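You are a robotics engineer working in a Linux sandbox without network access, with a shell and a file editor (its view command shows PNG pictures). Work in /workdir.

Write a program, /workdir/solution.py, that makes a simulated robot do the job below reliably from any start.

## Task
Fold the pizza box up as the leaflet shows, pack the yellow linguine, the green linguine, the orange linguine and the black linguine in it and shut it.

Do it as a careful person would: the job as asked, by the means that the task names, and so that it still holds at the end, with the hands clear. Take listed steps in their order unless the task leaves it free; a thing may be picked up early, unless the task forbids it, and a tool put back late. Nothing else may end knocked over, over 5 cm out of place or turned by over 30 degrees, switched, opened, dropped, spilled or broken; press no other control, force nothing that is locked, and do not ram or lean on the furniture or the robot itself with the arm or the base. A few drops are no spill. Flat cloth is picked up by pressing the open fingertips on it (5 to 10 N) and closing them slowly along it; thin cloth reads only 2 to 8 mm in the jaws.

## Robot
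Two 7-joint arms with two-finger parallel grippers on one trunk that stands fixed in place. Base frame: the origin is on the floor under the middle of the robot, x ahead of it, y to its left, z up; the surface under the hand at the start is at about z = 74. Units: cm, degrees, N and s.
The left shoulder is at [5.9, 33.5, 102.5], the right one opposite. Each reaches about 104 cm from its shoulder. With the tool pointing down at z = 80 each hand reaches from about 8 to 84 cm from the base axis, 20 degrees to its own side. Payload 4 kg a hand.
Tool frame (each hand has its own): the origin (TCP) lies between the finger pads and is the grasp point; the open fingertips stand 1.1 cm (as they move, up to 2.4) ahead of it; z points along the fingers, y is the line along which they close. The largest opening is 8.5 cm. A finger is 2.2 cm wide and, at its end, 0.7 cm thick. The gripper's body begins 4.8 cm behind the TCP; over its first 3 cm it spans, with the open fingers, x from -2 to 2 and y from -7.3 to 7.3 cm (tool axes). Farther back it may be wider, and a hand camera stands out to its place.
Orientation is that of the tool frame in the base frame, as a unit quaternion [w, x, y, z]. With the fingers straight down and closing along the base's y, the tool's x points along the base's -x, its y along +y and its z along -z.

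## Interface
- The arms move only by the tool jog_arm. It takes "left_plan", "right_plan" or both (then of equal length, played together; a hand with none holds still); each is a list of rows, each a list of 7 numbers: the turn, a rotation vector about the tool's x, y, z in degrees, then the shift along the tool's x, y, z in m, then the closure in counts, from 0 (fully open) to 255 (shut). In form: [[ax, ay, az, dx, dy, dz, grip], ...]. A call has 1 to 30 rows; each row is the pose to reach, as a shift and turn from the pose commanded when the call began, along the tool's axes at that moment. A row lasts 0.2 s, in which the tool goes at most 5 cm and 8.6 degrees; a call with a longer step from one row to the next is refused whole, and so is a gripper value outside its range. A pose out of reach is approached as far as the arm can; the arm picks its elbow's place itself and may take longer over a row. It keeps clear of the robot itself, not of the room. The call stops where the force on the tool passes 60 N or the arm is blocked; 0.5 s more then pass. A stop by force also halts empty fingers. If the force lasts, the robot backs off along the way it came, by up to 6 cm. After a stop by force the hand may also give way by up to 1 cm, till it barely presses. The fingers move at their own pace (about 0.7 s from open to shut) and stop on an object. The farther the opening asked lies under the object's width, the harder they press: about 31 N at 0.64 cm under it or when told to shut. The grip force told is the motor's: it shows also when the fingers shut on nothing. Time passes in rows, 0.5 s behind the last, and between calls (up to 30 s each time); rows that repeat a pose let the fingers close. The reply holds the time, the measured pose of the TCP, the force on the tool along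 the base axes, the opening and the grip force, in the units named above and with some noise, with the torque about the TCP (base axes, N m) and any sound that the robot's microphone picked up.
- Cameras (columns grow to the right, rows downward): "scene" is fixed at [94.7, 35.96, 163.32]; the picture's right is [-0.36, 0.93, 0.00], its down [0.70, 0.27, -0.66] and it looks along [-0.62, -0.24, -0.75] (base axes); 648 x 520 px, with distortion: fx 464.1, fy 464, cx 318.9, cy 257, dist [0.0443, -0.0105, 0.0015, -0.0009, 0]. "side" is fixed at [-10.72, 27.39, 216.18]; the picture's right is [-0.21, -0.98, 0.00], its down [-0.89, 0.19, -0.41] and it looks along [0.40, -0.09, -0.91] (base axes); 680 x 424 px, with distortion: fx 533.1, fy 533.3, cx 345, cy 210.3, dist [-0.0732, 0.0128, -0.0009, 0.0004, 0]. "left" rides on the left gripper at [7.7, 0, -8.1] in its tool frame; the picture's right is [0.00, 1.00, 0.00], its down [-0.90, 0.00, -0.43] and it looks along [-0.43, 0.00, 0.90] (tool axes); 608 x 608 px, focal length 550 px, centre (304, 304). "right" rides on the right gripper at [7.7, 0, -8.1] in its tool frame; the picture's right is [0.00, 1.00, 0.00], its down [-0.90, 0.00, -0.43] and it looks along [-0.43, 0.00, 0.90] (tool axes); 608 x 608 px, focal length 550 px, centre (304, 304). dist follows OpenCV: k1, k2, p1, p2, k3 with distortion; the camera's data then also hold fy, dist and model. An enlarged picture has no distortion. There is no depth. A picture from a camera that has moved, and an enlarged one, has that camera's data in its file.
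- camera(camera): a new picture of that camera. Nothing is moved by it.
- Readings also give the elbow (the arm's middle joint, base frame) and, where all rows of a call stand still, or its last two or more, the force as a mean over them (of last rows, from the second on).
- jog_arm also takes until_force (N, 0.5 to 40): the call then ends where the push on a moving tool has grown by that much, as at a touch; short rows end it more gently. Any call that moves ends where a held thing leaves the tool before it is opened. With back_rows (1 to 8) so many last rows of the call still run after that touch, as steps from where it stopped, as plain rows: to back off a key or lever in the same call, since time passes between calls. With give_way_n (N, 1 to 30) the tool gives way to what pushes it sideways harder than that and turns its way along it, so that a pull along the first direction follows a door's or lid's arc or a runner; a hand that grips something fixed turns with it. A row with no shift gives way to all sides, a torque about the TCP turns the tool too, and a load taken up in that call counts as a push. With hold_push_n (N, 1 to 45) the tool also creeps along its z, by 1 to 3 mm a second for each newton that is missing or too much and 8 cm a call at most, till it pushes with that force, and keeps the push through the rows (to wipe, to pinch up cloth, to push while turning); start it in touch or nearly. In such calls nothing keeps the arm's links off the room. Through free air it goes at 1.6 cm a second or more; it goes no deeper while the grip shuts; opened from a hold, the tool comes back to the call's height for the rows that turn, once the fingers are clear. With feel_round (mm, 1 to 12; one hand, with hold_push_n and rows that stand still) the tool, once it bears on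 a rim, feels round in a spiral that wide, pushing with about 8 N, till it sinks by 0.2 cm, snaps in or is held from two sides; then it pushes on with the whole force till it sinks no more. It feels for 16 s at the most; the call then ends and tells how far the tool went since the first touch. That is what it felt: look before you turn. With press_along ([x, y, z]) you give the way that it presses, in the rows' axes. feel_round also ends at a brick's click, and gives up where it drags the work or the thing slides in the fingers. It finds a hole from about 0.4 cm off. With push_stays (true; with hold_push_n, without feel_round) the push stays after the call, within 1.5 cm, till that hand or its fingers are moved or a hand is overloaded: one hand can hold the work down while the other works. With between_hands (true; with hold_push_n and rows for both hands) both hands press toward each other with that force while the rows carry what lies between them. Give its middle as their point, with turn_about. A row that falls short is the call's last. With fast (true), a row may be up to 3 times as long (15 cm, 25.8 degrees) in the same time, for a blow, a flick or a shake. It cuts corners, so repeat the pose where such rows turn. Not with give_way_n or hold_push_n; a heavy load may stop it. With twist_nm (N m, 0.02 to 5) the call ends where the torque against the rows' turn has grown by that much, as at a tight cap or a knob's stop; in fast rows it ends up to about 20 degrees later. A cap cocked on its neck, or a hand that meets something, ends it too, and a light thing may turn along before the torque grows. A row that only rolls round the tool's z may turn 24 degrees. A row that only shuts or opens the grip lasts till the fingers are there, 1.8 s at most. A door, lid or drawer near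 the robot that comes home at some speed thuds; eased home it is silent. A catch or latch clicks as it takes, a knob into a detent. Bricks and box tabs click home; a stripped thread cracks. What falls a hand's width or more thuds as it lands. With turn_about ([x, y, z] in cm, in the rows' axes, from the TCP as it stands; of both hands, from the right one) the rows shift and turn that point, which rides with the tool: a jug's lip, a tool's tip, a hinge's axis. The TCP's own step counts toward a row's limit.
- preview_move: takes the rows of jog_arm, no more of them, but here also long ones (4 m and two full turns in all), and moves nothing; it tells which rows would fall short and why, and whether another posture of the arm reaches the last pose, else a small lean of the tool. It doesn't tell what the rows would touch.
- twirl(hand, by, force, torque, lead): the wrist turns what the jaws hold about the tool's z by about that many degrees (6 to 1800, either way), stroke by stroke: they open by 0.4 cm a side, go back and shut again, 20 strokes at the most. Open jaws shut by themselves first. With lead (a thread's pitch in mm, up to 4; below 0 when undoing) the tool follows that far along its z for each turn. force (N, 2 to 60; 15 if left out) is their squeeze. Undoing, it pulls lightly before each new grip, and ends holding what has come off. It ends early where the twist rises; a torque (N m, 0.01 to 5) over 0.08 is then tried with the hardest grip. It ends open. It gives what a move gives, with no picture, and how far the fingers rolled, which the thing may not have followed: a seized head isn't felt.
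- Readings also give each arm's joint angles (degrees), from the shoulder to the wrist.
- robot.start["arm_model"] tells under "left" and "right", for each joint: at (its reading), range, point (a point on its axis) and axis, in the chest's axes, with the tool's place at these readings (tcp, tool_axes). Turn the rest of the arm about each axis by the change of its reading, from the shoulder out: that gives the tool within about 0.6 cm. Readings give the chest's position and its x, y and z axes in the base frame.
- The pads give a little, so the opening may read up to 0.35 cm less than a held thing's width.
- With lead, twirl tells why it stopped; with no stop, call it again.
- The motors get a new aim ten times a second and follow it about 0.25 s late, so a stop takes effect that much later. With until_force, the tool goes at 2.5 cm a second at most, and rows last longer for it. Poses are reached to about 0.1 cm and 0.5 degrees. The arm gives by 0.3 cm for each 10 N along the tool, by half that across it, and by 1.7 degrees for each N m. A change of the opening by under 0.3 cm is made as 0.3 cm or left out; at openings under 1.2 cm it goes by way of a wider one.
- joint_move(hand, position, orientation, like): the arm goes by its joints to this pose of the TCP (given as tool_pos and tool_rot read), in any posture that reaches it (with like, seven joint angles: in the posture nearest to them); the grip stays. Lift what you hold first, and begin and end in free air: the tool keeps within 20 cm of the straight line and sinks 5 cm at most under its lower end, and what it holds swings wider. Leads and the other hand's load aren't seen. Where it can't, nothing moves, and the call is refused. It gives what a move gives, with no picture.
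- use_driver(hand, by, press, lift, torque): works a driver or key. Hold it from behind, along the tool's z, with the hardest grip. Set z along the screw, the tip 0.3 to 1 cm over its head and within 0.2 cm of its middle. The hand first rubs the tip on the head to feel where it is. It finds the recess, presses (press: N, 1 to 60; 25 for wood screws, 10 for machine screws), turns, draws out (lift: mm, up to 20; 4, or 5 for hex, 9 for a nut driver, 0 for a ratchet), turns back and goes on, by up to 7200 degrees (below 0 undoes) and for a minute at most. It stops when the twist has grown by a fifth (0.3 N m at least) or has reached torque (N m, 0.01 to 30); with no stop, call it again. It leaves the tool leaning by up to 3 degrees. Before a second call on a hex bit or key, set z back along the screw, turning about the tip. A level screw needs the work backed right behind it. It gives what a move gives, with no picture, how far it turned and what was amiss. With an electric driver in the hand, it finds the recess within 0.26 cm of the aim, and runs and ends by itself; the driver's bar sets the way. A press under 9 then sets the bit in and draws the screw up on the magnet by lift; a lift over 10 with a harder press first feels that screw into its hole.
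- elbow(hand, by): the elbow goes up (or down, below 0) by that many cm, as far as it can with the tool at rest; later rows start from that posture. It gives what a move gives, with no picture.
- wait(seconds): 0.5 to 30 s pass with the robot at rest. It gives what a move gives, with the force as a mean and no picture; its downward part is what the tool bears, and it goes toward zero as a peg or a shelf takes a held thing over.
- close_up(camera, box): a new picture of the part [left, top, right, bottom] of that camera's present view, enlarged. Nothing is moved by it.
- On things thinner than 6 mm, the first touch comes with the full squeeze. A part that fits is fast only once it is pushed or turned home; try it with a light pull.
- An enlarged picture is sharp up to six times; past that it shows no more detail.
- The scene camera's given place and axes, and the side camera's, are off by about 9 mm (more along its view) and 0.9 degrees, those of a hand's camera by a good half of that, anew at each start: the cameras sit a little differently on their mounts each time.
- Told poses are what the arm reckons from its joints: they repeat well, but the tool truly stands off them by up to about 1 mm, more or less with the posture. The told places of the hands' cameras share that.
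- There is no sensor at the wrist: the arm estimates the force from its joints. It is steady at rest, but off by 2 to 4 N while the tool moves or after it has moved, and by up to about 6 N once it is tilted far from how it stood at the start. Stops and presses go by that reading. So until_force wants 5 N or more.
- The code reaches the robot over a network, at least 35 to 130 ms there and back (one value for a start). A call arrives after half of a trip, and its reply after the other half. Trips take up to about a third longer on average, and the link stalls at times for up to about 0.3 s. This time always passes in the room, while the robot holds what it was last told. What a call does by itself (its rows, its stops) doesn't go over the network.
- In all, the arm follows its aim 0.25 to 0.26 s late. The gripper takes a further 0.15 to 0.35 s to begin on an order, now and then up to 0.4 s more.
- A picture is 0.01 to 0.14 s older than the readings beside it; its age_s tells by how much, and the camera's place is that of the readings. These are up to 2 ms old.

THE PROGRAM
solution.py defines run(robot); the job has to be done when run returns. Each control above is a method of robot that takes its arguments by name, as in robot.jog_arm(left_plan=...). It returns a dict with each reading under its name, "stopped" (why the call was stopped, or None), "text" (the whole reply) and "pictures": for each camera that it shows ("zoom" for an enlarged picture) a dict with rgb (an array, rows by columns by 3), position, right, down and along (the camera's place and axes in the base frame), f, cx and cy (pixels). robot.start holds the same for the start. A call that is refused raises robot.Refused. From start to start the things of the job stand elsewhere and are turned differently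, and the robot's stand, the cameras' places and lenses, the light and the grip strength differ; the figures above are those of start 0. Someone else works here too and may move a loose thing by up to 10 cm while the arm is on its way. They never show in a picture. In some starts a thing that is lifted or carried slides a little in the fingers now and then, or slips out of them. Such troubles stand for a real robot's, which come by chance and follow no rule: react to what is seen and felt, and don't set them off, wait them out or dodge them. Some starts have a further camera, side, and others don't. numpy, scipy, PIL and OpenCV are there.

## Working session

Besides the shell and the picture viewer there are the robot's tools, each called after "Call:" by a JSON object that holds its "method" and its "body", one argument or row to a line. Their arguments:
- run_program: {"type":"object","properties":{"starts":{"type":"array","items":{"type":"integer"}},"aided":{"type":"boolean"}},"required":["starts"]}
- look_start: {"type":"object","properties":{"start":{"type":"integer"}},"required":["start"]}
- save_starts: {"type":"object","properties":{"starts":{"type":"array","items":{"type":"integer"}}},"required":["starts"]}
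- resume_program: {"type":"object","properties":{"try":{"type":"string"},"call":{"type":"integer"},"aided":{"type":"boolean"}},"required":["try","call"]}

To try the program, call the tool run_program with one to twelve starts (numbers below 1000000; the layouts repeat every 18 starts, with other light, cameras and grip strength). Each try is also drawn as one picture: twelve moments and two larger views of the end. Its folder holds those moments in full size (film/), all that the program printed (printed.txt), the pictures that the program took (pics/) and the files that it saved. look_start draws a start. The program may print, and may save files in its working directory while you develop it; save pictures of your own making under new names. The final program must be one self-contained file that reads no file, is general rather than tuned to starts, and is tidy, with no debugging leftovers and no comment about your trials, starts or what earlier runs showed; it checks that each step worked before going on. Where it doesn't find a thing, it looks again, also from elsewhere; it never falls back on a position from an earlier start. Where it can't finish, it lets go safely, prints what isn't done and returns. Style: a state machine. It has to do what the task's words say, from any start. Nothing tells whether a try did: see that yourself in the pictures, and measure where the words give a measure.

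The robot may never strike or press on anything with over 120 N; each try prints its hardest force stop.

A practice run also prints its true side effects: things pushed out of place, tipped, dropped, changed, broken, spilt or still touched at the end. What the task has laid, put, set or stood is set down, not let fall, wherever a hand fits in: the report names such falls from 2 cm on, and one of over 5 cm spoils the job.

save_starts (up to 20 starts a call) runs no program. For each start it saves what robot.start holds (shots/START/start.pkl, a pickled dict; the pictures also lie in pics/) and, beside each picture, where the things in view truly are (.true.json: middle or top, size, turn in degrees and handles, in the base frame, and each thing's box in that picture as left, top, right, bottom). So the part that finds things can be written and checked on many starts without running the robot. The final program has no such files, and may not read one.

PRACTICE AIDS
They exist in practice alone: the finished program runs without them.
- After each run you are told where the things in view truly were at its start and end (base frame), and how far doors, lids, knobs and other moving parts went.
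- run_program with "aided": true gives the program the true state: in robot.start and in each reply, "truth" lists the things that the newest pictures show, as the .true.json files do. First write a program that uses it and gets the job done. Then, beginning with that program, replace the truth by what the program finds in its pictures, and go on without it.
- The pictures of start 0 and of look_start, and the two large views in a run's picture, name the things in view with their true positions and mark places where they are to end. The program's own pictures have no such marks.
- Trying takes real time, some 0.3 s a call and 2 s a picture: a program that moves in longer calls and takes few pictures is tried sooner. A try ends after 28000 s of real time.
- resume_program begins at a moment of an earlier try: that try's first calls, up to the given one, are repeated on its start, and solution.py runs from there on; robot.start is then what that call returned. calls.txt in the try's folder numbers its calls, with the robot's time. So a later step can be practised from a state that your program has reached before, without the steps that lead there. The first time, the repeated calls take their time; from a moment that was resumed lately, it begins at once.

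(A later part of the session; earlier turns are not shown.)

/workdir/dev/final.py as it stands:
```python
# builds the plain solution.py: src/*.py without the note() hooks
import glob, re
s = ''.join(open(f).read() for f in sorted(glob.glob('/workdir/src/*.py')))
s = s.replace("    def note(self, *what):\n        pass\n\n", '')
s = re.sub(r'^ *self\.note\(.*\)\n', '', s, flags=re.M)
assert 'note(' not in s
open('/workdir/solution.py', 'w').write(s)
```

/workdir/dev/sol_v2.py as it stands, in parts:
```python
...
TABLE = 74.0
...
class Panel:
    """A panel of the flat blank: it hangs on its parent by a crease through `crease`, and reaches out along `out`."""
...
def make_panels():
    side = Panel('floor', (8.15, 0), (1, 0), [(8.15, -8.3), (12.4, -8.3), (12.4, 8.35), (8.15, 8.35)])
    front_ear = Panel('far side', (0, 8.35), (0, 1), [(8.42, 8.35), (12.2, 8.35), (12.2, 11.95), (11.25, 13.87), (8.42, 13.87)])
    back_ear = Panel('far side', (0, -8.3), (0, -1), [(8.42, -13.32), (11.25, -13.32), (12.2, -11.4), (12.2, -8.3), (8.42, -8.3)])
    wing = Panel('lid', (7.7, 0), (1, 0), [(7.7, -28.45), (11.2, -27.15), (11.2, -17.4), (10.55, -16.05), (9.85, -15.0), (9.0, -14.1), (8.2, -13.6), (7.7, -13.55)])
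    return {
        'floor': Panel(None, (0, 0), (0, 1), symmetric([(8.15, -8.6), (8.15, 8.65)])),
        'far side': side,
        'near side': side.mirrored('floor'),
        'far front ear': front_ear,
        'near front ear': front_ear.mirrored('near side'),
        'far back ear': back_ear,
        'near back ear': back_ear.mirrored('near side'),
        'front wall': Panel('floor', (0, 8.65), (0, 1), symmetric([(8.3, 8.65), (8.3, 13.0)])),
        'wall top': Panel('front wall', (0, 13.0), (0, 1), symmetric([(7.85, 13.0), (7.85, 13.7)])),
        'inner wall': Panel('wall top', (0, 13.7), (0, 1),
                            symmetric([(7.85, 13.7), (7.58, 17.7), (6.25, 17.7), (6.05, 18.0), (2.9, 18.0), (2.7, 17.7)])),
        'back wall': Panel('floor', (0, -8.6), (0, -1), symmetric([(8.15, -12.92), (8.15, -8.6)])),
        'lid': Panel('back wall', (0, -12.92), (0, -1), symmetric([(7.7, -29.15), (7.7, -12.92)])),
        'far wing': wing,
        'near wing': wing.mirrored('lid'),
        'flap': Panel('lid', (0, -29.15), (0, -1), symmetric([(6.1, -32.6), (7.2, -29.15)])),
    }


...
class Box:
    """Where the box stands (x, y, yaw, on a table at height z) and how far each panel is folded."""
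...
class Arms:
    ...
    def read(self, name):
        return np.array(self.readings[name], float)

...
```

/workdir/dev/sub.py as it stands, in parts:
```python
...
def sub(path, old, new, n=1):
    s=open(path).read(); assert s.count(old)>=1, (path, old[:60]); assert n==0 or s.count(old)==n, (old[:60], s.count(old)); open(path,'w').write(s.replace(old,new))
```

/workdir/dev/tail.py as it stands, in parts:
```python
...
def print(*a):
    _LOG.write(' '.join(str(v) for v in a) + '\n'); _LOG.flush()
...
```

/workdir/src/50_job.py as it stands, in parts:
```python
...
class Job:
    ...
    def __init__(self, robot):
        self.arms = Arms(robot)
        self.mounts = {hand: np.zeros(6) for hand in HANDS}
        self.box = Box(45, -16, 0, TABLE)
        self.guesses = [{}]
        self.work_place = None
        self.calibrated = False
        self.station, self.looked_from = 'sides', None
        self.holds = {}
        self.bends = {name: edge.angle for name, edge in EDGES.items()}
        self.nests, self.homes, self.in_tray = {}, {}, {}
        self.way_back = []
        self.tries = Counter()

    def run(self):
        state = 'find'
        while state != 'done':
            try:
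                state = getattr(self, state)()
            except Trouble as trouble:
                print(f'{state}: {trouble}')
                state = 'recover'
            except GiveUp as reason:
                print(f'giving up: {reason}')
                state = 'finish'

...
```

```bash
cd /workdir && sed -n 1300,1682p solution.py
```

```text
                  *map(point, np.linspace(angle, 70, 8)), (depth * 0.34 + 0.8, 7)]
        return [self.edge_pose(name, *p, NARROW, lean) for p in points]

    def bend(self, name):
        """Fold a cracked panel far over and keep it there a while, so that its crease takes a set."""
        arms, hand = self.arms, STATIONS[EDGES[name].station][0]
        path = self.bend_path(name, arms.choose(hand, lambda lean: self.bend_path(name, lean), self.edge_leans(name)))
        arms.go(hand, path[0])
        arms.approach(hand, path[1])
        self.expect(any_angle(name))
        arms.stroke(hand, path[2:24])
        arms.wait(5)
        arms.stroke(hand, path[24:], 1.5)

    def raise_edge(self, name, bend):
        """Crack a panel's crease where that is still needed, and bend the panel over."""
        edge = EDGES[name]
        self.count_try('raising the ' + name)
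        if self.box.folds[name] < CRACKED:
            self.get_ready(edge.crack_hold, edge.station)
        if self.box.folds[name] < CRACKED:
            self.crack(name)
            self.look(edge.station)
        if self.box.folds[name] >= CRACKED:
            self.get_ready(edge.bend_hold, edge.station)
            bend(name)
            self.look(edge.station)

    # -------------------------------------------------------------------------- the leaflet's steps

    def side(self):
        def effort(name):
            return self.tries['raising the ' + name] // 2, self.arms.shortfall('right', self.crack_path(name, vec(0, 0)))
        self.raise_edge(min((name for name in SIDES if self.box.folds[name] <= UP), key=effort), self.bend)
        return self.next_state()

    def ear(self):
        """Sweep an ear of a raised side inward with the fingertips."""
        name = next(name for name in EARS if self.box.folds[name] < UP)
        self.count_try('folding the ' + name)
        sx, sy, az = EARS[name]
        hold, station = ('floor, from behind', 'front') if sy > 0 else ('floor, front half', 'sides')
        self.get_ready(hold, station)
        arms, hand, wall = self.arms, STATIONS[station][0], np.radians(80)
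        up, inward, along = vec(sx * np.cos(wall), 0, np.sin(wall)), vec(-sx * np.sin(wall), 0, np.cos(wall)), vec(0, sy, 0)
        crease, axes = vec(sx * 8.15, sy * 8.33, 0.15) + up * 2.7, turn(Z * az)

        def pose(variant, fold, gap=0.0, rise=0.0):
            """At first the fingers lean outward and push low, or they would fold the side and not its ear."""
            out, lengthwise, width = variant
            cos, sin, late = np.cos(np.radians(fold)), np.sin(np.radians(fold)), np.clip((fold - 45) / 55, 0, 1)
            normal = along * sin - inward * cos
            half = 1.1 * abs(axes[:, 0] @ normal) + abs(axes[:, 1] @ normal)
            width *= 1 - late / 2
            point = crease + 3 * (along * cos + inward * sin) + normal * (0.15 + half + gap)
            point -= unit(vec(sx, sy, 0)) * (width / 2 + min(width, 0.6) * (1 - late))
            return tips(self.box, (*point[:2], 1 + late + rise), az, (sx * out * (1 - late), sy * lengthwise), width)

        def poses(variant):
            arc = [pose(variant, fold) for fold in (*np.linspace(0, 142, 20), *np.linspace(142, 75, 7))]
            return [pose(variant, 0, 1.2, 5.5), pose(variant, 0, 1), *arc, pose(variant, 75, 0.5), pose(variant, 75, 0.5, 6.5)]
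        path = poses(arms.choose(hand, poses, EAR_VARIANTS))
        arms.go(hand, path[0])
        arms.approach(hand, path[1])
        self.expect(any_angle(name))
        arms.stroke(hand, path[2:22], 1.2)
        arms.wait(5)
        arms.stroke(hand, path[22:], 2)
        self.look(station)
        return self.next_state()

    def inner_wall(self):
        """Crease the inner wall while the front wall still lies on the table."""
        def fold_over(name):
            over = [(19, 6, 20), (19, 0.6, 20), (17.5, 0.6, 20), (16.3, 1.6, 20), (15, 2.4, 20), (13.5, 2.8, 20), (12.3, 2.7, 15),
                    (11.5, 2.3, 10), (11, 1.7, 5), (10.8, 1.2, 0), (10.8, 0.8, 0), (11, 1.7, 5), (12, 3, 15), (14, 4, 20), (16, 7, 20)]
            path = [front_pad(self.box, 0, *p, 0) for p in over]
            self.arms.go('left', path[0])
            self.arms.approach('left', path[1])
            self.expect(any_angle(name))
            self.arms.stroke('left', path[2:-4], 0.7)
            self.arms.wait(5)
            self.arms.stroke('left', path[-4:])
        self.raise_edge('inner wall', fold_over)
        return self.next_state()

    def front_wall(self):
        """Raise the front wall, roll the inner wall down over the ears, and press its tabs into the slots."""
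        self.count_try('latching the front wall')
        self.get_ready('floor, from behind', 'front')
        arms, x = self.arms, -3.5
        if self.box.folds['front wall'] < 30:
            lift = [(15.2, 7, 10), (15.2, 0.8, 10), (15.2, 0.15, 10), (12.9, 0.15, 10), (12.8, 1, 10), (12.5, 2, 10), (11.9, 3, 12), (11.4, 3, 18)]
        else:
            lift = [(13.8, 7, 28), (13.8, 1.8, 28), (12, 2.2, 28)]
        path = [front_pad(self.box, x, *p, WIDE) for p in (*lift, (10, 3.6, 28), (8.8, 4, 35))]
        arms.go('left', path[0])
        arms.approach('left', path[1])
        self.expect([LATCHED] + [{'front wall': angle, 'wall top': top, 'inner wall': 86} for angle in (0, 20, 40, 56) for top in (0, 30)], 'front')
        clicks = arms.clicks
        try:
            arms.stroke('left', path[2:], 0.5)
            arms.stroke('left', [front_pad(self.box, x, 8.8, 4, 35, 3.7)] * 4)
            for y, z, lean in ((5.6, 4.6, 25), (5.7, 3.6, 18), (6, 2.8, 10), (6.5, 2.2, 5), (7.1, 1.6, 0), (7.7, 1.1, 0), (8.3, 0.9, 0)):
                width = (8.85 - y) / np.cos(np.radians(lean))
                arms.stroke('left', [front_pad(self.box, x, 8.85, z - width * np.sin(np.radians(lean)), lean, width)] * 3, 0.5)
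            if 0.7 < arms.width('left') < 2.5:
                self.press_tabs_home(x)
        finally:
            arms.stroke('left', [front_pad(self.box, x, 9.2, 1.5, 0, width) for width in (2, 3, 4, 5, 6, 7)])
            arms.lift('left', 10)
        if arms.clicks >= clicks + 2:
            self.expect([LATCHED])
        self.look('front')
        return self.next_state()

    def press_tabs_home(self, x):
        """While the left hand keeps the rolled wall together, the right presses on its top."""
        arms = self.arms
        arms.jaws('left', 1.3)
        arms.stroke('left', [front_pad(self.box, x, 8.85, 1.5, 0, 1.3)] * 2, 0.5)
        self.let_go('right')
        arms.jaws('left', 0.7, 6)
        self.box = self.box.shifted(*(self.box.axes[:2, 1] * (self.box.local(arms.pose('left')[:3])[1] - 8.3)))

        def poses(lean):
            return [tips(self.box, point, -90, lean) for point in ((5.3, -4, 9), (5.3, 8.25, 8), (5.3, 8.25, 6), (5.3, 8.25, 4.4))]
        behind, over, near, down = poses(arms.choose('right', poses, ((22, -8), (18, -16), (12, -24))))
        arms.travel('right', [behind, over, near])
        clicks = arms.clicks
        arms.feel('right', down)
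        arms.lean_on('right', 42)
        for squeeze in (0.7, 0.3, 0.6, 0.0):
            arms.jaws('left', squeeze, 6)
            arms.jaws('left', 1.3, 8)
            if arms.clicks >= clicks + 2:
                break
        arms.lift('right', 4)
        arms.travel('right', [behind])
        self.stand_back('right')

    def lid_edge(self):
        """Raise a wing or the flap. A wing has to end just short of upright, to slip into the tray and stay there."""
        name = self.low_lid_edges()[0]
        if self.box.folds[name] > UP:
            self.bends[name] = min(self.bends[name] + (WING_UP - self.box.folds[name]) / SPRING_BACK, 162)
        self.raise_edge(name, self.bend)
        return self.next_state()

    def get_behind_lid(self, angle, last):
        """Bring the right hand's fingers behind the lid. Returns the heading along which they can push it on to `last`."""
        def poses(az):
            start = behind_lid(self.box, angle, az, 0.3)
            return [tips(self.box, (0, -35, 20), 45, (0, -10)), tips(self.box, (0, -35, 14), az, -40 * heading(az)[:2]), backed(start, 7), start,
                    *(behind_lid(self.box, on, az) for on in np.linspace(angle, last, 8))]
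        az = self.arms.choose('right', poses, (90, 80, 70, 60, 100, 110))
        over, *via, start = poses(az)[:4]
        self.arms.go('right', over)
        self.arms.travel('right', via)
        self.arms.stroke('right', [start], 2)
        return az

    def leave_lid(self):
        self.arms.settle('right')
        self.arms.travel('right', [backed(self.arms.aim['right'], 6), tips(self.box, (0, -35, 20), 90, (0, -30))])

    def lift_lid(self):
        """Break the back wall's crease, and not the lid's, by swinging the lid up by a wing."""
        arms, box = self.arms, self.box

        def poses(variant):
            grasp = on_wing(box, *variant, 3)
            return [backed(grasp, 7), grasp, *(on_wing(box.folded({'back wall': angle, 'lid': 0}), *variant, 0)
                                               for angle in (10, 20, 30, 40, 50, 60, 50, 40, 26) if angle > box.lid_angle)]
        over, grasp, *arc = poses(arms.choose('right', poses, [(name, lean) for lean in (30, 22, 38) for name in WINGS]))
        arms.go('right', over)
        arms.approach('right', grasp)
        arms.jaws('right', 0)
        if arms.width('right') < 0.12:
            raise Trouble('the jaws missed the wing')
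        arms.stroke('right', arc[:-3], 1.5, carrying=True)
        arms.wait(4)
        arms.stroke('right', arc[-3:], 1.5)
        arms.jaws('right', 3, 3)
        arms.stroke('right', [backed(arms.aim['right'], 9)], 2)

    def back_wall(self):
        """Lift the lid off the table, then push the back wall upright from behind."""
        self.count_try('raising the back wall')
        arms = self.arms
        self.get_ready('floor, front half', 'lid')
        self.expect([{'back wall': wall, 'lid': lid} for wall, lid in ((0, 0), (12, 0), (22, 0), (32, 0), (42, 0), (7, 44))], 'tray')
        if self.box.lid_angle < 15:
            self.lift_lid()
        az = self.get_behind_lid(14, 98)
        arms.stroke('right', [behind_lid(self.box, angle, az) for angle in (25, 40, 50, 60, 70, 80, 90, 98)], 1.5)
        arms.wait(5)
        arms.stroke('right', [behind_lid(self.box, angle, az) for angle in (90, 75, 60, 45, 28)], 2.5, 6)
        self.leave_lid()
        self.let_go('left', 12)
        self.look('tray')
        return self.next_state()

    def grip_nest(self, colour, down, up):
        """Shut the jaws gently on a nest, and note the way back in case it cannot be brought to its place."""
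        self.arms.jaws('left', NEST_GRIP)
        if not NEST_GRIP + 0.12 < self.arms.width('left') < 6:
            self.arms.jaws('left', 7.6)
            raise Trouble(f'the jaws missed the {colour} linguine')
        self.way_back = [up, opened(down, NEST_GRIP)]

    def set_nest_down(self, colour, way, low):
        arms = self.arms
        try:
            arms.stroke('left', way, 2.5, 8, carrying=True)
            if arms.stroke('left', [low], 0.4, until_force=6, carrying=True) and arms.aim['left'][2] > low[2] + 2.2:
                raise Trouble(f'something is in the way of the {colour} linguine')
        finally:
            self.nests[colour] = backed(arms.aim['left'], -1.2)[:3]
        self.way_back = []
        arms.jaws('left', 6.3, 3)

    def lay_flat(self, colour, nest, axis):
        """Take a nest that has fallen onto its rim, and turn it over where it first stood."""
        home = self.homes.get(colour, nest)

        def poses(variant):
            pick, put, (lean, turned) = variant

            def at(z, width):
                return round_nest(vec(*nest[:2], self.box.z + z), pick, lean, width)
            low = round_nest(home, put, turned, NEST_GRIP)
            return [at(8, 7.6), at(1.2, 7.6), at(7.2, NEST_GRIP), moved(low, Z * 6), low, opened(moved(low, Z * 9), 6.3)]
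        picks = sorted((wrap(axis + flip + 70) - 70 for flip in (0, 180)), key=lambda az: abs(az + 70))
        variants = [(pick, put, both) for both in ((0, 50), (-10, 45), (10, 58)) for pick in picks for put in (-90, -45, -135, 0)]
        over, down, up, across, low, away = poses(self.arms.choose('left', poses, variants))
        self.arms.go('left', over)
        self.arms.approach('left', down)
        self.grip_nest(colour, down, up)
        self.set_nest_down(colour, [up, across], low)
        self.arms.travel('left', [away])

    def carry_path(self, nest, goal):
        """The places of a nest's underside on its way to over its goal: just high enough for the walls, and lower inside."""
        track = np.linspace(nest, goal, int(np.linalg.norm(goal - nest) / 2.4) + 2)
        track[:, 2] = self.box.z + np.interp(np.abs(self.box.local(track)[:, :2]).max(axis=1), (4, 7.5, 9.5), (5, 5.6, 6.4))
        track[:3, 2] = np.maximum(track[:3, 2], nest[2] + 1)
        return track

    def pack(self):
        """Take the next nest and set it down in a free corner of the tray."""
        arms, colour = self.arms, self.unpacked()[0]
        self.count_try(f'packing the {colour} linguine', 8)
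        nest, axis = self.find_nest(colour)
        if axis is not None:
            self.lay_flat(colour, nest, axis)
            return 'pack'
        others = [base for name, base in self.nests.items() if name != colour]
        taken = [at[:2] for name, at in self.in_tray.items() if name != colour]
        slot = max(SLOTS, key=lambda slot: min([np.linalg.norm(slot - at) for at in taken] + [5.5]))
        goal, put = self.box.world((*slot, CARD + 0.1)), self.box.yaw - 45
        track = self.carry_path(nest, goal)

        def poses(variant):
            pick, lean = variant
            carried = [round_nest(base, az, lean, NEST_GRIP) for base, az in zip(track, np.linspace(pick, put, len(track)))]
            return [round_nest(nest + Z * 5, pick, lean, 7.6), round_nest(nest, pick, lean, 7.6), *carried,
                    round_nest(goal, put, lean, NEST_GRIP), round_nest(goal + Z * 9, put, lean, 6.3)]
        variants = [(az, lean) for lean in (0, 10, -7, 20, -14, 30, 38) for az in jaw_headings(nest, others, self.box)[::2]]
        over, down, *way, low, away = poses(arms.choose('left', poses, variants))
        arms.go('left', over)
        seen = find_nests(self.view('left'), nest[2])
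        if colour not in seen or np.linalg.norm(seen[colour] - nest) > 1.5:
            self.nests.update(seen)
            return 'pack'
        arms.approach('left', down)
        ground = arms.feel('left', moved(down, Z * -(1.1 + BOARD))) - BOARD
        down = moved(down, Z * ground * (ground > -BOARD - 0.35))
        arms.stroke('left', [down] * 2)
        self.grip_nest(colour, down, way[0])
        self.homes.setdefault(colour, nest)
        self.set_nest_down(colour, way, low)
        arms.travel('left', [away])
        self.look('tray')
        return self.next_state()

    def shut(self):
        """Push the lid over, tuck its flap in behind the front wall, and press it home."""
        self.count_try('shutting the lid')
        arms, box = self.arms, self.box
        self.press_front_wall(7.7, (0, 45), 12)
        az = self.get_behind_lid(min(box.folds['back wall'], 50) - 12, 183)

        def push_lid(*angles, stride):
            if arms.stroke('right', [behind_lid(box, angle, az) for angle in angles], stride, until_force=16):
                raise Trouble('the lid jams')
        self.expect(LID_STATES, 'tray')
        push_lid(*range(40, 140, 10), 142, stride=0.5)
        arms.settle('left')
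        arms.stroke('left', [moved(arms.aim['left'], Z * 0.8)], 0.5)
        arms.settle('left')
        arms.travel('left', [tips(box, (0, 11.5, 5.3), -90, (0, 60))])
        push_lid(150, 158, 166, stride=0.4)
        arms.stroke('left', [tips(box, (0, y, 5), -90, (0, 60)) for y in (9.2, 7.8)], 0.3)
        push_lid(171, stride=0.3)
        arms.travel('left', [tips(box, (0, 11, 5.3), -90, (0, 60)), tips(box, (0, 15, 10), -90, (0, 50))])
        push_lid(177, 183, stride=0.3)
        arms.wait(6)
        arms.stroke('right', [behind_lid(box, 172, az)], 0.3)
        self.leave_lid()
        self.seat_front_wall()
        self.look('tray')
        return self.next_state()

    def over_front_wall(self, y, lean):
        return [tips(self.box, (0, y, z), -90, lean) for z in (9, 5.8, WALL_HEIGHT)]

    def press_front_wall(self, y, lean, force):
        over, near, down = self.over_front_wall(y, lean)
        self.arms.go('left', over)
        self.arms.approach('left', near)
        height = self.arms.feel('left', down)
        if height < -0.42:
            raise Trouble('the front wall is not under the hand')
        self.arms.lean_on('left', force)

    def seat_front_wall(self):
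        """Press the top of the front wall level again, as its tabs have some play in their slots."""
        self.press_front_wall(8, self.arms.choose('left', lambda lean: self.over_front_wall(8, lean), leans(180, 135)), 25)
        self.arms.lift('left', 8)

    # -------------------------------------------------------------------------- getting clear

    def put_back(self):
        """Set a nest that is still in the jaws down where it was taken."""
        arms, way, self.way_back = self.arms, self.way_back, []
        if way and arms.width('left') > NEST_GRIP + 0.12:
            arms.stroke('left', [moved(arms.aim['left'], Z * max(way[0][2] - arms.aim['left'][2], 0)), way[0]], 2.5, 8)
            arms.stroke('left', way[1:], 0.4, until_force=6)
            arms.jaws('left', 7.6)

    def clear_hands(self):
        """Let go of everything, draw each hand out the way its fingers point, raise it and set it upright.

        A move that the arm cannot make is left out.
        """
        arms, height = self.arms, self.box.z + 26
        with suppress(Trouble):
            self.put_back()
        for hand in sorted(HANDS, key=self.holds.__contains__):
            with suppress(Trouble):
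                self.let_go(hand)
            arms.settle(hand)
            with suppress(Trouble):
                if 0.12 < arms.width(hand) < 3:
                    arms.jaws(hand, arms.width(hand) + 2.5)
                if arms.aim[hand][2] < height - 4:
                    arms.stroke(hand, [arms.within_reach(hand, backed(arms.aim[hand], 7))], 1.5)
            for lean in (1, 0):
                with suppress(Trouble):
                    raised = moved(arms.aim[hand], Z * max(height - arms.aim[hand][2], 0))
                    arms.travel(hand, [raised * (1, 1, 1, 1, lean, lean, 1)])

    def recover(self):
        self.count_try('starting over after a mishap', 15)
        self.clear_hands()
        return 'find'

    def finish(self):
        """Take the hands clear, and tell what is left undone."""
        self.clear_hands()
        undone = [f'the {colour} linguine is not packed' for colour in self.unpacked()]
        if not self.box.latched or self.box.folds['back wall'] < 30:
            undone.insert(0, 'the box is not folded up')
        if not self.is_shut():
            undone.append('the box is not shut')
        undone += [f'the {hand} hand is not clear' for hand in HANDS if self.arms.pose(hand)[2] < self.box.z + 12]
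        print('; '.join(undone) or 'the box is folded up, packed and shut')
        return 'done'


def run(robot):
    Job(robot).run()
```

```bash
cd /workdir && R=runs/078_start74; head -5 $R/calls.txt; grep -n -i "stop\|touch\|changed\|heard" $R/calls.txt | head -40; wc -l $R/calls.txt; ls $R/pics | wc -l; ls $R/pics | grep png | tail -50 | tr '\n' ' '
```

```text
1 0.1 s preview_move
2 3.1 s jog_arm
3 4.0 s elbow
4 4.0 s camera
5 4.1 s preview_move
652 runs/078_start74/calls.txt
216
396_right.png 400_right.png 414_right.png 418_right.png 428_right.png 432_right.png 446_right.png 450_right.png 461_right.png 465_right.png 475_right.png 478_right.png 488_right.png 491_right.png 503_right.png 506_right.png 530_left.png 533_left.png 536_left.png 539_left.png 542_left.png 545_left.png 557_left.png 560_left.png 563_left.png 566_left.png 569_left.png 579_left.png 583_right.png 586_right.png 591_left.png 595_left.png 598_left.png 601_left.png 604_left.png 607_left.png 618_left.png 621_left.png 625_left.png 628_left.png 631_left.png 642_left.png 645_left.png 648_left.png 651_left.png 654_left.png 666_left.png 669_left.png 701_left.png 704_left.png 
```

```bash
cd /workdir && R=runs/078_start74; sed -n 495,550p $R/calls.txt | tr '\n' ';'; python3 - <<'E'
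from PIL import Image, ImageDraw
R='/workdir/runs/078_start74/pics/'
n=['536_left','539_left','542_left','545_left','557_left','560_left','563_left','566_left','569_left','579_left','598_left','601_left','604_left','607_left','618_left']
W=Image.new('RGB',(5*330,3*330))
for k,a in enumerate(n):
    im=Image.open(R+a+'.png').convert('RGB').resize((330,330)); ImageDraw.Draw(im).text((4,4),a,fill='red'); W.paste(im,(k%5*330,k//5*330))
W.save('/workdir/m1.jpg',quality=88)
E
```

```text
495 791.0 s jog_arm;496 793.9 s jog_arm;497 795.5 s jog_arm;498 797.5 s jog_arm;499 802.7 s jog_arm;500 805.6 s jog_arm;501 807.2 s jog_arm;502 808.5 s jog_arm;503 808.6 s preview_move;504 811.3 s jog_arm;505 811.4 s camera;506 811.5 s preview_move;507 812.5 s jog_arm;508 812.5 s camera;509 812.9 s preview_move;510 815.8 s jog_arm;511 815.9 s camera;512 816.0 s preview_move;513 817.3 s jog_arm;514 817.4 s camera;515 818.0 s preview_move;516 820.4 s jog_arm;517 820.4 s camera;518 823.5 s jog_arm;519 825.1 s jog_arm;520 826.5 s jog_arm;521 827.5 s jog_arm;522 829.0 s jog_arm;523 830.4 s jog_arm;524 830.5 s preview_move;525 832.5 s jog_arm;526 833.4 s elbow;527 833.5 s camera;528 833.6 s preview_move;529 838.4 s jog_arm;530 839.5 s jog_arm;531 839.6 s camera;532 839.7 s preview_move;533 842.2 s jog_arm;534 842.3 s camera;535 842.4 s preview_move;536 844.7 s jog_arm;537 846.3 s elbow;538 846.4 s camera;539 850.9 s jog_arm;540 851.0 s preview_move;541 853.1 s jog_arm;542 853.1 s camera;543 853.3 s preview_move;544 855.0 s jog_arm;545 855.0 s camera;546 855.5 s preview_move;547 858.4 s jog_arm;548 858.5 s camera;549 858.5 s preview_move;550 859.5 s jog_arm;
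```

View /workdir/m1.jpg

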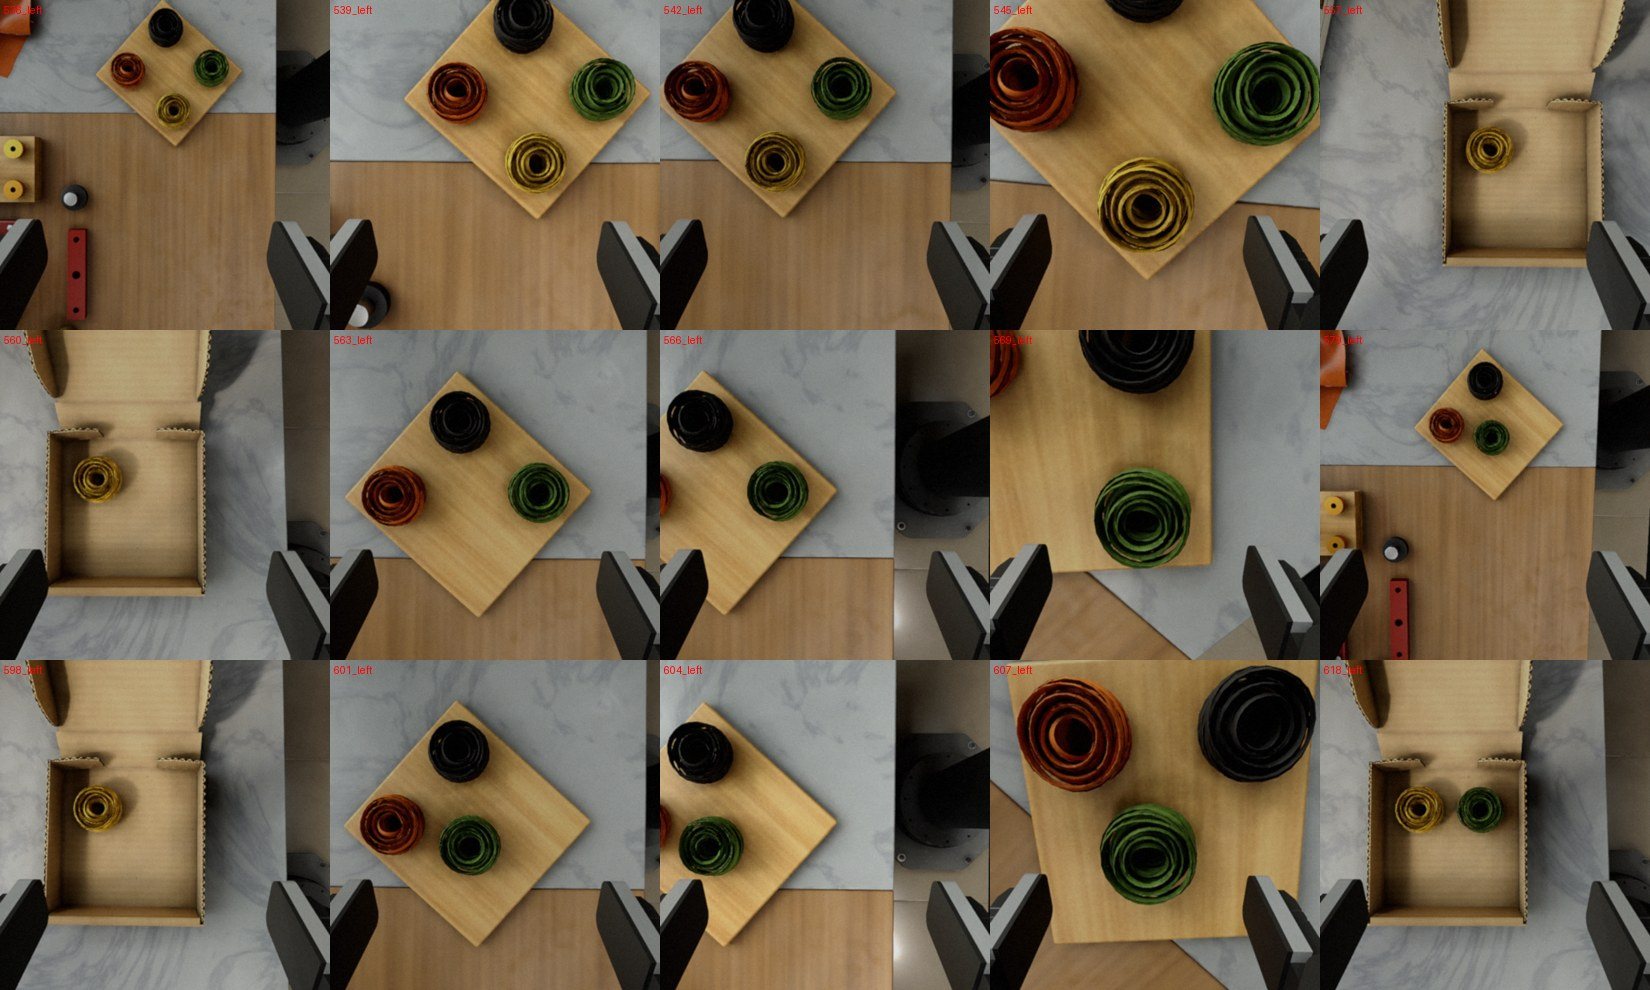

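```bash
cd /workdir && cat > solution.py <<'E'
import numpy as np
from PIL import Image
def run(robot):
    s = robot.start
    print(s['text'][:600])
    r = robot.camera(camera='left')
    print('tool', r.get('left_tool_pos'), r.get('left_tool_rot'), r.get('left_contact_force'))
    for t in r.get('truth', []):
        if 'ling' in str(t.get('name', t))[:40]:
            print({k: t[k] for k in t if k in ('name', 'middle', 'turn')})
    Image.fromarray(np.asarray(r['pictures']['left']['rgb'], np.uint8)).save('probe_left.png')
E
```

```text
(no output)
```

Call:
{"method": "resume_program", "body": {
  "try": "078_start74",
  "call": 518,
  "aided": true
}}

```text
start 74: the program ran to its end; ended at 824 s after 1 calls; force stops 0; side effects: nest1 is still touched; picture: runs/079_start74/film.png
truly, at the start (base frame, cm): pizza box middle [47.7, -26.6, 74.1], turned 152.0 degrees; linguine middle [45.0, 14.1, 76.5], turned -132.0 degrees; pizza box inside top [47.6, -26.8, 74.3], turned 152.0 degrees; linguine middle [39.3, 7.7, 76.5], turned -62.0 degrees; linguine middle [51.9, 8.0, 76.5], turned 8.0 degrees; linguine middle [46.2, 1.6, 76.5], turned 78.0 degrees; pizza box left side middle [56.8, -31.4, 74.1], turned to 0.0 degrees (shut 90.0, open 0.0); pizza box left front ear middle [61.9, -21.6, 74.1], turned to -0.0 degrees (shut 90.0, open 0.0); pizza box left back ear middle [51.8, -40.9, 74.1], turned to 0.0 degrees (shut 90.0, open 0.0); pizza box front wall middle [52.7, -17.0, 74.1], turned to -0.0 degrees (shut 90.0, open 0.0); pizza box back wall middle [42.6, -36.2, 74.1], turned to -0.0 degrees (shut 90.0, open 0.0); pizza box wall top middle [53.9, -14.8, 74.1], turned to -0.0 degrees (shut 90.0, open 0.0); pasta nest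 board middle [45.6, 7.8, 74.5], turned 48.0 degrees; pizza box inner wall middle [55.0, -12.6, 74.1], turned to 0.0 degrees (shut 90.0, open 0.0); pizza box right side middle [38.5, -21.8, 74.1], turned to 0.0 degrees (shut 90.0, open 0.0); thumb nut middle [68.5, 20.0, 77.3], turned 90.0 degrees
truly, at the end (base frame, cm): pizza box middle [47.2, -26.7, 74.1], turned 180.0 degrees; linguine middle [50.6, -30.3, 75.8], turned -92.0 degrees; pizza box inside top [47.2, -26.9, 74.3], turned 180.0 degrees; linguine middle [45.1, 9.8, 76.5], turned -50.0 degrees; linguine middle [51.9, 8.0, 76.5], turned 8.0 degrees; linguine middle [46.2, 1.6, 76.5], turned 78.0 degrees; pasta nest board middle [45.6, 7.8, 74.5], turned 48.0 degrees; pizza box lid flap middle [47.0, -50.4, 88.8], turned to 79.2 degrees (shut 90.0, open 0.0); pizza box lid middle [47.0, -45.0, 82.1], turned to -0.1 degrees (shut 90.0, open 0.0); pizza box right lid wing middle [39.1, -44.1, 83.6], turned to 83.2 degrees (shut 90.0, open 0.0); pizza box left lid wing middle [54.9, -44.2, 83.6], turned to 84.2 degrees (shut 90.0, open 0.0); pizza box right front ear middle [41.8, -18.3, 76.3], turned to 89.5 degrees (shut 90.0, open 0.0); pizza box front wall middle [47.2, -18.0, 76.3], turned to 89.3 degrees (shut 90.0, open 0.0); pizza box wall top middle [47.2, -18.4, 78.5], turned to 90.2 degrees (shut 90.0, open 0.0); pizza box inner wall middle [47.2, -18.8, 76.3], turned to 88.9 degrees (shut 90.0, open 0.0); pizza box left front ear middle [52.7, -18.4, 76.3], turned to 89.5 degrees (shut 90.0, open 0.0)
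truly, parts that move: pizza box left side turns from 90 (shut) to 0 (open) degrees: 0 at the start, 0 to 134.7 on the way, 89.1 at the end; pizza box left front ear turns from 90 (shut) to 0 (open) degrees: -0 at the start, -1 to 140.4 on the way, 89.5 at the end; pizza box left back ear turns from 90 (shut) to 0 (open) degrees: 0 at the start, -1 to 142.1 on the way, 84.6 at the end; pizza box front wall turns from 90 (shut) to 0 (open) degrees: -0 at the start, -0.2 to 91.8 on the way, 89.3 at the end; pizza box back wall turns from 90 (shut) to 0 (open) degrees: -0 at the start, -0.9 to 40.4 on the way, 39.7 at the end; pizza box wall top turns from 90 (shut) to 0 (open) degrees: -0 at the start, -0.9 to 93.6 on the way, 90.2 at the end; pizza box inner wall turns from 90 (shut) to 0 (open) degrees: 0 at the start, 0 to 154.8 on the way, 88.9 at the end; pizza box right side turns from 90 (shut) to 0 (open) degrees: 0 at the start, 0 to 134.7 on the way, 89.1 at the end
time: 823.5
left_tool_pos: [39.14, 7.71, 79.09]
left_tool_rot: [0.03, 0.92, -0.382, 0.085]
left_contact_force: [0.8, -1.1, 1.6]
left_torque: [0.19, -0.07, -0.06]
left_grip_width: 7.63
left_finger_force: 1.2
left_joint angles: [49.2, 33.1, 17.5, 122.5, -35.9, 18.5, 43.2]
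left_elbow: [21.61, 15.79, 137.61]
right_tool_pos: [46.47, -63.12, 96.54]
right_tool_rot: [-0.181, 0.688, 0.677, 0.186]
right_contact_force: [1.0, 2.3, -1.0]
right_torque: [-0.17, 0.19, 0.15]
right_grip_width: 0.0
right_finger_force: 31.8
right_joint angles: [-57.1, 48.1, -19.4, 58.1, -8.3, 95.6, 131.0]
right_elbow: [22.49, -59
tool None None None
{'name': 'linguine'}
{'name': 'linguine'}
{'name': 'linguine'}
{'name': 'linguine'}
```

```bash
cd /workdir && cp dev/sol_v2.py solution.py && ls runs | tail -2 && ls runs/079*/
```

```text
078_start74
079_start74
calls.txt
film
film.png
pics
printed.txt
probe_left.png
solution.py
```

View /workdir/runs/079_start74/probe_left.png

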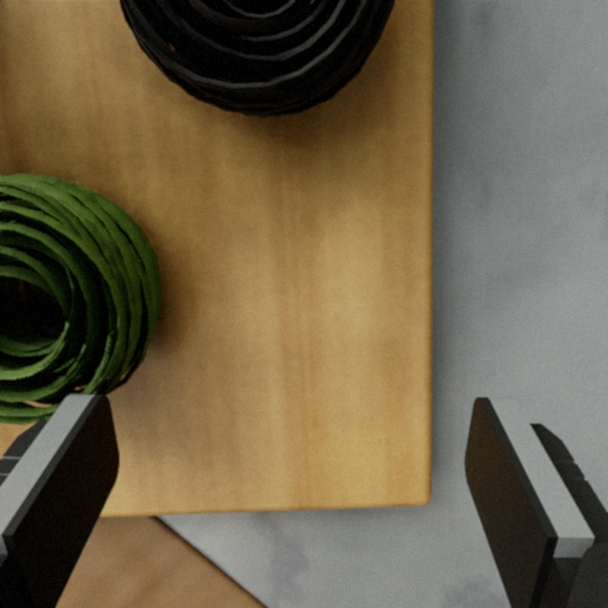

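```bash
cd /workdir && cat dev/sub.py && grep -n "Box(45\|except Trouble as trouble" -A3 src/50_job.py && PYTHONPATH=dev python3 - <<'E'
from sub import *
sub(B, """    wing = Panel('lid', (7.7, 0), (1, 0), [(7.7, -28.45), (11.2, -27.15), (11.2, -17.4), (10.55, -16.05), (9.85, -15.0), (9.0, -14.1), (8.2, -13.6), (7.7, -13.55)])
""", """    wing = Panel('lid', (7.7, 0), (1, 0), [(7.7, -28.45), (11.2, -27.15), (11.2, -17.4), (10.55, -16.05),
                                           (9.85, -15.0), (9.0, -14.1), (8.2, -13.6), (7.7, -13.55)])
""")
sub(J, "        self.box = Box(45, -16, 0, TABLE)\n", "        self.box = Box(0, 0, 0, TABLE)    # a flat blank, whose place the first state finds\n")
sub(J, "            except Trouble as trouble:\n", "            except (Trouble, ValueError, cv2.error) as trouble:\n")
E
python3 dev/final.py && diff dev/sol_v2.py solution.py; python3 -m pyflakes solution.py 2>&1 | head; python3 -c "import ast;ast.parse(open('solution.py').read())"; cp solution.py dev/sol_v3.py
```

```text
B='/workdir/src/20_blank.py'; V='/workdir/src/30_vision.py'; N='/workdir/src/35_nests.py'; J='/workdir/src/50_job.py'; A='/workdir/src/40_arms.py'; G='/workdir/src/10_geom.py'
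def sub(path, old, new, n=1):
    s=open(path).read(); assert s.count(old)>=1, (path, old[:60]); assert n==0 or s.count(old)==n, (old[:60], s.count(old)); open(path,'w').write(s.replace(old,new))
152:        self.box = Box(45, -16, 0, TABLE)
153-        self.guesses = [{}]
154-        self.work_place = None
155-        self.calibrated = False
--
168:            except Trouble as trouble:
169-                print(f'{state}: {trouble}')
170-                state = 'recover'
171-            except GiveUp as reason:
84c84,85
<     wing = Panel('lid', (7.7, 0), (1, 0), [(7.7, -28.45), (11.2, -27.15), (11.2, -17.4), (10.55, -16.05), (9.85, -15.0), (9.0, -14.1), (8.2, -13.6), (7.7, -13.55)])
---
>     wing = Panel('lid', (7.7, 0), (1, 0), [(7.7, -28.45), (11.2, -27.15), (11.2, -17.4), (10.55, -16.05),
>                                            (9.85, -15.0), (9.0, -14.1), (8.2, -13.6), (7.7, -13.55)])
995c996
<         self.box = Box(45, -16, 0, TABLE)
---
>         self.box = Box(0, 0, 0, TABLE)    # a flat blank, whose place the first state finds
1011c1012
<             except Trouble as trouble:
---
>             except (Trouble, ValueError, cv2.error) as trouble:
python3.13: No module named pyflakes
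```

Call:
{"method": "run_program", "body": {
  "starts": [1008,20431,307,5061,77746,913,48264,1519,640250,3321,9028,451811]
}}

```text
start 1008: the program ran to its end; ended at 1035 s after 640 calls; force stops 0; side effects: none; picture: runs/080_start1008/film.png
truly, at the start (base frame, cm): pizza box middle [38.1, -6.5, 74.1], turned -167.0 degrees; linguine middle [44.1, 33.6, 76.5], turned 148.0 degrees; pizza box inside top [38.1, -6.7, 74.3], turned -167.0 degrees; linguine middle [36.8, 38.1, 76.5], turned -142.0 degrees; linguine middle [39.2, 25.7, 76.5], turned -72.0 degrees; linguine middle [31.9, 30.3, 76.5], turned -2.0 degrees; press bridge middle [50.0, 59.5, 74.7], turned -90.0 degrees; pasta dough middle [51.5, 70.0, 76.5], turned 90.0 degrees; press piston middle [50.5, 47.5, 75.4], turned 90.0 degrees; thumb nut middle [58.5, 46.0, 77.3], turned 90.0 degrees; thumb nut middle [58.5, 40.0, 77.3], turned 90.0 degrees; pizza box front wall middle [35.6, 4.0, 74.1], turned to -0.0 degrees (shut 90.0, open 0.0); pizza box wall top middle [35.0, 6.4, 74.1], turned to -0.0 degrees (shut 90.0, open 0.0); press spindle middle [65.5, 43.0, 78.2], turned 90.0 degrees; pizza box inner wall middle [34.5, 8.8, 74.1], turned to 0.0 degrees (shut 90.0, open 0.0); pizza box left front ear middle [45.6, 6.5, 74.1], turned to -0.0 degrees (shut 90.0, open 0.0)
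truly, at the end (base frame, cm): pizza box middle [39.2, -13.9, 74.1], turned -179.0 degrees; linguine middle [42.7, -17.4, 75.8], turned 168.0 degrees; pizza box inside top [39.2, -14.1, 74.3], turned -179.0 degrees; linguine middle [35.9, -17.4, 75.8], turned -121.0 degrees; linguine middle [42.4, -10.8, 75.8], turned -71.0 degrees; linguine middle [36.0, -10.8, 75.8], turned -1.0 degrees; pizza box lid middle [39.2, -14.6, 78.1], turned to 93.9 degrees (shut 90.0, open 0.0); pizza box wall top middle [39.1, -5.6, 78.4], turned to 91.8 degrees (shut 90.0, open 0.0); pizza box left lid wing middle [47.0, -14.2, 76.5], turned to 87.5 degrees (shut 90.0, open 0.0); pizza box left side middle [47.4, -13.8, 76.3], turned to 89.5 degrees (shut 90.0, open 0.0); pizza box left front ear middle [44.5, -5.5, 76.3], turned to 89.5 degrees (shut 90.0, open 0.0); pizza box inner wall middle [39.1, -6.0, 76.3], turned to 87.3 degrees (shut 90.0, open 0.0); pizza box lid flap middle [39.1, -6.4, 76.1], turned to 85.9 degrees (shut 90.0, open 0.0); pizza box front wall middle [39.1, -5.2, 76.3], turned to 89.3 degrees (shut 90.0, open 0.0); pizza box right front ear middle [33.6, -5.7, 76.3], turned to 89.5 degrees (shut 90.0, open 0.0); pizza box left back ear middle [45.1, -22.2, 76.3], turned to 89.4 degrees (shut 90.0, open 0.0)
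truly, parts that move: pizza box front wall turns from 90 (shut) to 0 (open) degrees: -0 at the start, -0.3 to 91.6 on the way, 89.3 at the end; pizza box wall top turns from 90 (shut) to 0 (open) degrees: -0 at the start, -0.2 to 94.1 on the way, 91.8 at the end; pizza box inner wall turns from 90 (shut) to 0 (open) degrees: 0 at the start, 0 to 154.9 on the way, 87.3 at the end; pizza box left front ear turns from 90 (shut) to 0 (open) degrees: -0 at the start, -0.2 to 142.3 on the way, 89.5 at the end; pizza box lid turns from 90 (shut) to 0 (open) degrees: 0 at the start, -1 to 94 on the way, 93.9 at the end; pizza box left lid wing turns from 90 (shut) to 0 (open) degrees: 0 at the start, 0 to 145.7 on the way, 87.5 at the end; pizza box back wall turns from 90 (shut) to 0 (open) degrees: -0 at the start, -1.7 to 40.1 on the way, 39.2 at the end; pizza box left back ear turns from 90 (shut) to 0 (open) degrees: 0 at the start, -0.2 to 142.6 on the way, 89.4 at the end
the box is folded up, packed and shut

start 20431: the program ran to its end; ended at 1035 s after 620 calls; force stops 0; side effects: none; picture: runs/080_start20431/film.png
truly, at the start (base frame, cm): pizza box middle [50.5, -24.3, 74.1], turned -173.0 degrees; linguine middle [41.1, 14.8, 76.5], turned -62.0 degrees; pizza box inside top [50.5, -24.5, 74.3], turned -173.0 degrees; linguine middle [45.2, 7.2, 76.5], turned 8.0 degrees; linguine middle [49.2, 19.1, 76.5], turned 78.0 degrees; linguine middle [53.3, 11.5, 76.5], turned 148.0 degrees; pizza box front wall middle [49.1, -13.6, 74.1], turned to -0.0 degrees (shut 90.0, open 0.0); pizza box wall top middle [48.8, -11.1, 74.1], turned to -0.0 degrees (shut 90.0, open 0.0); pizza box inner wall middle [48.5, -8.7, 74.1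], turned to 0.0 degrees (shut 90.0, open 0.0); pizza box left front ear middle [59.3, -12.1, 74.1], turned to -0.0 degrees (shut 90.0, open 0.0); pizza box left side middle [60.7, -23.1, 74.1], turned to 0.0 degrees (shut 90.0, open 0.0); pizza box right front ear middle [38.9, -14.7, 74.1], turned to -0.0 degrees (shut 90.0, open 0.0); pizza box right side middle [40.2, -25.6, 74.1], turned to 0.0 degrees (shut 90.0, open 0.0); pizza box back wall middle [51.8, -35.1, 74.1], turned to -0.0 degrees (shut 90.0, open 0.0); pizza box left back ear middle [62.0, -33.8, 74.1], turned to 0.0 degrees (shut 90.0, open 0.0); pasta nest board middle [47.2, 13.1, 74.5], turned 118.0 degrees
truly, at the end (base frame, cm): pizza box middle [52.0, -21.5, 74.1], turned 177.0 degrees; linguine middle [55.3, -25.1, 75.8], turned -88.0 degrees; pizza box inside top [52.0, -21.7, 74.3], turned 177.0 degrees; linguine middle [48.4, -24.8, 75.8], turned -15.0 degrees; linguine middle [55.5, -18.5, 75.8], turned 75.0 degrees; linguine middle [48.9, -18.1, 75.8], turned 145.0 degrees; pizza box wall top middle [52.5, -13.2, 78.5], turned to 89.4 degrees (shut 90.0, open 0.0); pizza box lid middle [52.0, -22.0, 78.1], turned to 92.5 degrees (shut 90.0, open 0.0); pizza box right lid wing middle [44.2, -21.4, 76.5], turned to 87.5 degrees (shut 90.0, open 0.0); pizza box right front ear middle [47.1, -12.9, 76.3], turned to 89.5 degrees (shut 90.0, open 0.0); pizza box right side middle [43.9, -21.0, 76.3], turned to 89.4 degrees (shut 90.0, open 0.0); pizza box inner wall middle [52.5, -13.6, 76.3], turned to 89.6 degrees (shut 90.0, open 0.0); pizza box front wall middle [52.5, -12.9, 76.3], turned to 89.3 degrees (shut 90.0, open 0.0); pizza box lid flap middle [52.5, -13.9, 76.1], turned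 to 87.6 degrees (shut 90.0, open 0.0); pizza box left front ear middle [58.0, -13.5, 76.3], turned to 89.5 degrees (shut 90.0, open 0.0); pizza box right back ear middle [45.8, -29.5, 76.3], turned to 89.5 degrees (shut 90.0, open 0.0)
truly, parts that move: pizza box front wall turns from 90 (shut) to 0 (open) degrees: -0 at the start, -0.2 to 92.1 on the way, 89.3 at the end; pizza box wall top turns from 90 (shut) to 0 (open) degrees: -0 at the start, -0.2 to 94.2 on the way, 89.4 at the end; pizza box inner wall turns from 90 (shut) to 0 (open) degrees: 0 at the start, 0 to 154.9 on the way, 89.6 at the end; pizza box left front ear turns from 90 (shut) to 0 (open) degrees: -0 at the start, -2.7 to 136.8 on the way, 89.5 at the end; pizza box left side turns from 90 (shut) to 0 (open) degrees: 0 at the start, 0 to 135.7 on the way, 89.4 at the end; pizza box right front ear turns from 90 (shut) to 0 (open) degrees: -0 at the start, -4 to 143.1 on the way, 89.5 at the end; pizza box right side turns from 90 (shut) to 0 (open) degrees: 0 at the start, 0 to 136.3 on the way, 89.4 at the end; pizza box back wall turns from 90 (shut) to 0 (open) degrees: -0 at the start, -1.5 to 40.6 on the way, 39.9 at the end
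the box is folded up, packed and shut

start 307: the program ran to its end; ended at 1035 s after 662 calls; force stops 0; side effects: none; picture: runs/080_start307/film.png
truly, at the start (base frame, cm): pizza box middle [50.5, -24.3, 74.1], turned -173.0 degrees; linguine middle [41.1, 14.8, 76.5], turned -62.0 degrees; pizza box inside top [50.5, -24.5, 74.3], turned -173.0 degrees; linguine middle [45.2, 7.2, 76.5], turned 8.0 degrees; linguine middle [49.2, 19.1, 76.5], turned 78.0 degrees; linguine middle [53.3, 11.5, 76.5], turned 148.0 degrees; pizza box front wall middle [49.1, -13.6, 74.1], turned to -0.0 degrees (shut 90.0, open 0.0); pizza box right side middle [40.2, -25.6, 74.1], turned to 0.0 degrees (shut 90.0, open 0.0); pizza box left side middle [60.7, -23.1, 74.1], turned to 0.0 degrees (shut 90.0, open 0.0); pizza box wall top middle [48.8, -11.1, 74.1], turned to -0.0 degrees (shut 90.0, open 0.0); pizza box back wall middle [51.8, -35.1, 74.1], turned to -0.0 degrees (shut 90.0, open 0.0); pizza box right front ear middle [38.9, -14.7, 74.1], turned to -0.0 degrees (shut 90.0, open 0.0); pizza box inner wall middle [48.5, -8.7, 74.1], turned to 0.0 degrees (shut 90.0, open 0.0); pasta nest board middle [47.2, 13.1, 74.5], turned 118.0 degrees; pizza box left front ear middle [59.3, -12.1, 74.1], turned to -0.0 degrees (shut 90.0, open 0.0); pizza box right back ear middle [41.6, -36.3, 74.1], turned to 0.0 degrees (shut 90.0, open 0.0)
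truly, at the end (base frame, cm): pizza box middle [50.8, -20.3, 74.1], turned 177.0 degrees; linguine middle [53.9, -23.9, 75.8], turned -85.0 degrees; pizza box inside top [50.8, -20.5, 74.3], turned 177.0 degrees; linguine middle [47.2, -23.7, 75.8], turned -16.0 degrees; linguine middle [54.2, -17.4, 75.8], turned 75.0 degrees; linguine middle [47.6, -17.0, 75.8], turned 145.0 degrees; pizza box wall top middle [51.3, -12.0, 78.5], turned to 86.5 degrees (shut 90.0, open 0.0); pizza box lid middle [50.8, -20.8, 78.2], turned to 92.1 degrees (shut 90.0, open 0.0); pizza box inner wall middle [51.3, -12.3, 76.4], turned to 94.0 degrees (shut 90.0, open 0.0); pizza box front wall middle [51.3, -11.6, 76.3], turned to 89.4 degrees (shut 90.0, open 0.0); pizza box lid flap middle [51.3, -12.6, 76.1], turned to 86.4 degrees (shut 90.0, open 0.0); pizza box right front ear middle [45.9, -11.7, 76.3], turned to 89.5 degrees (shut 90.0, open 0.0); pizza box left front ear middle [56.8, -12.3, 76.3], turned to 89.5 degrees (shut 90.0, open 0.0); pizza box right lid wing middle [43.1, -20.1, 76.5], turned to 87.5 degrees (shut 90.0, open 0.0); pizza box left lid wing middle [58.6, -21.0, 76.5], turned to 87.5 degrees (shut 90.0, open 0.0); pizza box right side middle [42.7, -19.8, 76.3], turned to 89.3 degrees (shut 90.0, open 0.0)
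truly, parts that move: pizza box front wall turns from 90 (shut) to 0 (open) degrees: -0 at the start, -0.2 to 91.5 on the way, 89.4 at the end; pizza box right side turns from 90 (shut) to 0 (open) degrees: 0 at the start, 0 to 136.7 on the way, 89.3 at the end; pizza box left side turns from 90 (shut) to 0 (open) degrees: 0 at the start, 0 to 134.6 on the way, 89.3 at the end; pizza box wall top turns from 90 (shut) to 0 (open) degrees: -0 at the start, -2.9 to 94.8 on the way, 86.5 at the end; pizza box back wall turns from 90 (shut) to 0 (open) degrees: -0 at the start, -1.8 to 40 on the way, 39.4 at the end; pizza box right front ear turns from 90 (shut) to 0 (open) degrees: -0 at the start, -4.9 to 142.7 on the way, 89.5 at the end; pizza box inner wall turns from 90 (shut) to 0 (open) degrees: 0 at the start, 0 to 154.8 on the way, 94 at the end; pizza box left front ear turns from 90 (shut) to 0 (open) degrees: -0 at the start, -0.8 to 137.9 on the way, 89.5 at the end
the box is folded up, packed and shut

start 5061: the program ran to its end; ended at 1022 s after 655 calls; force stops 0; side effects: none; picture: runs/080_start5061/film.png
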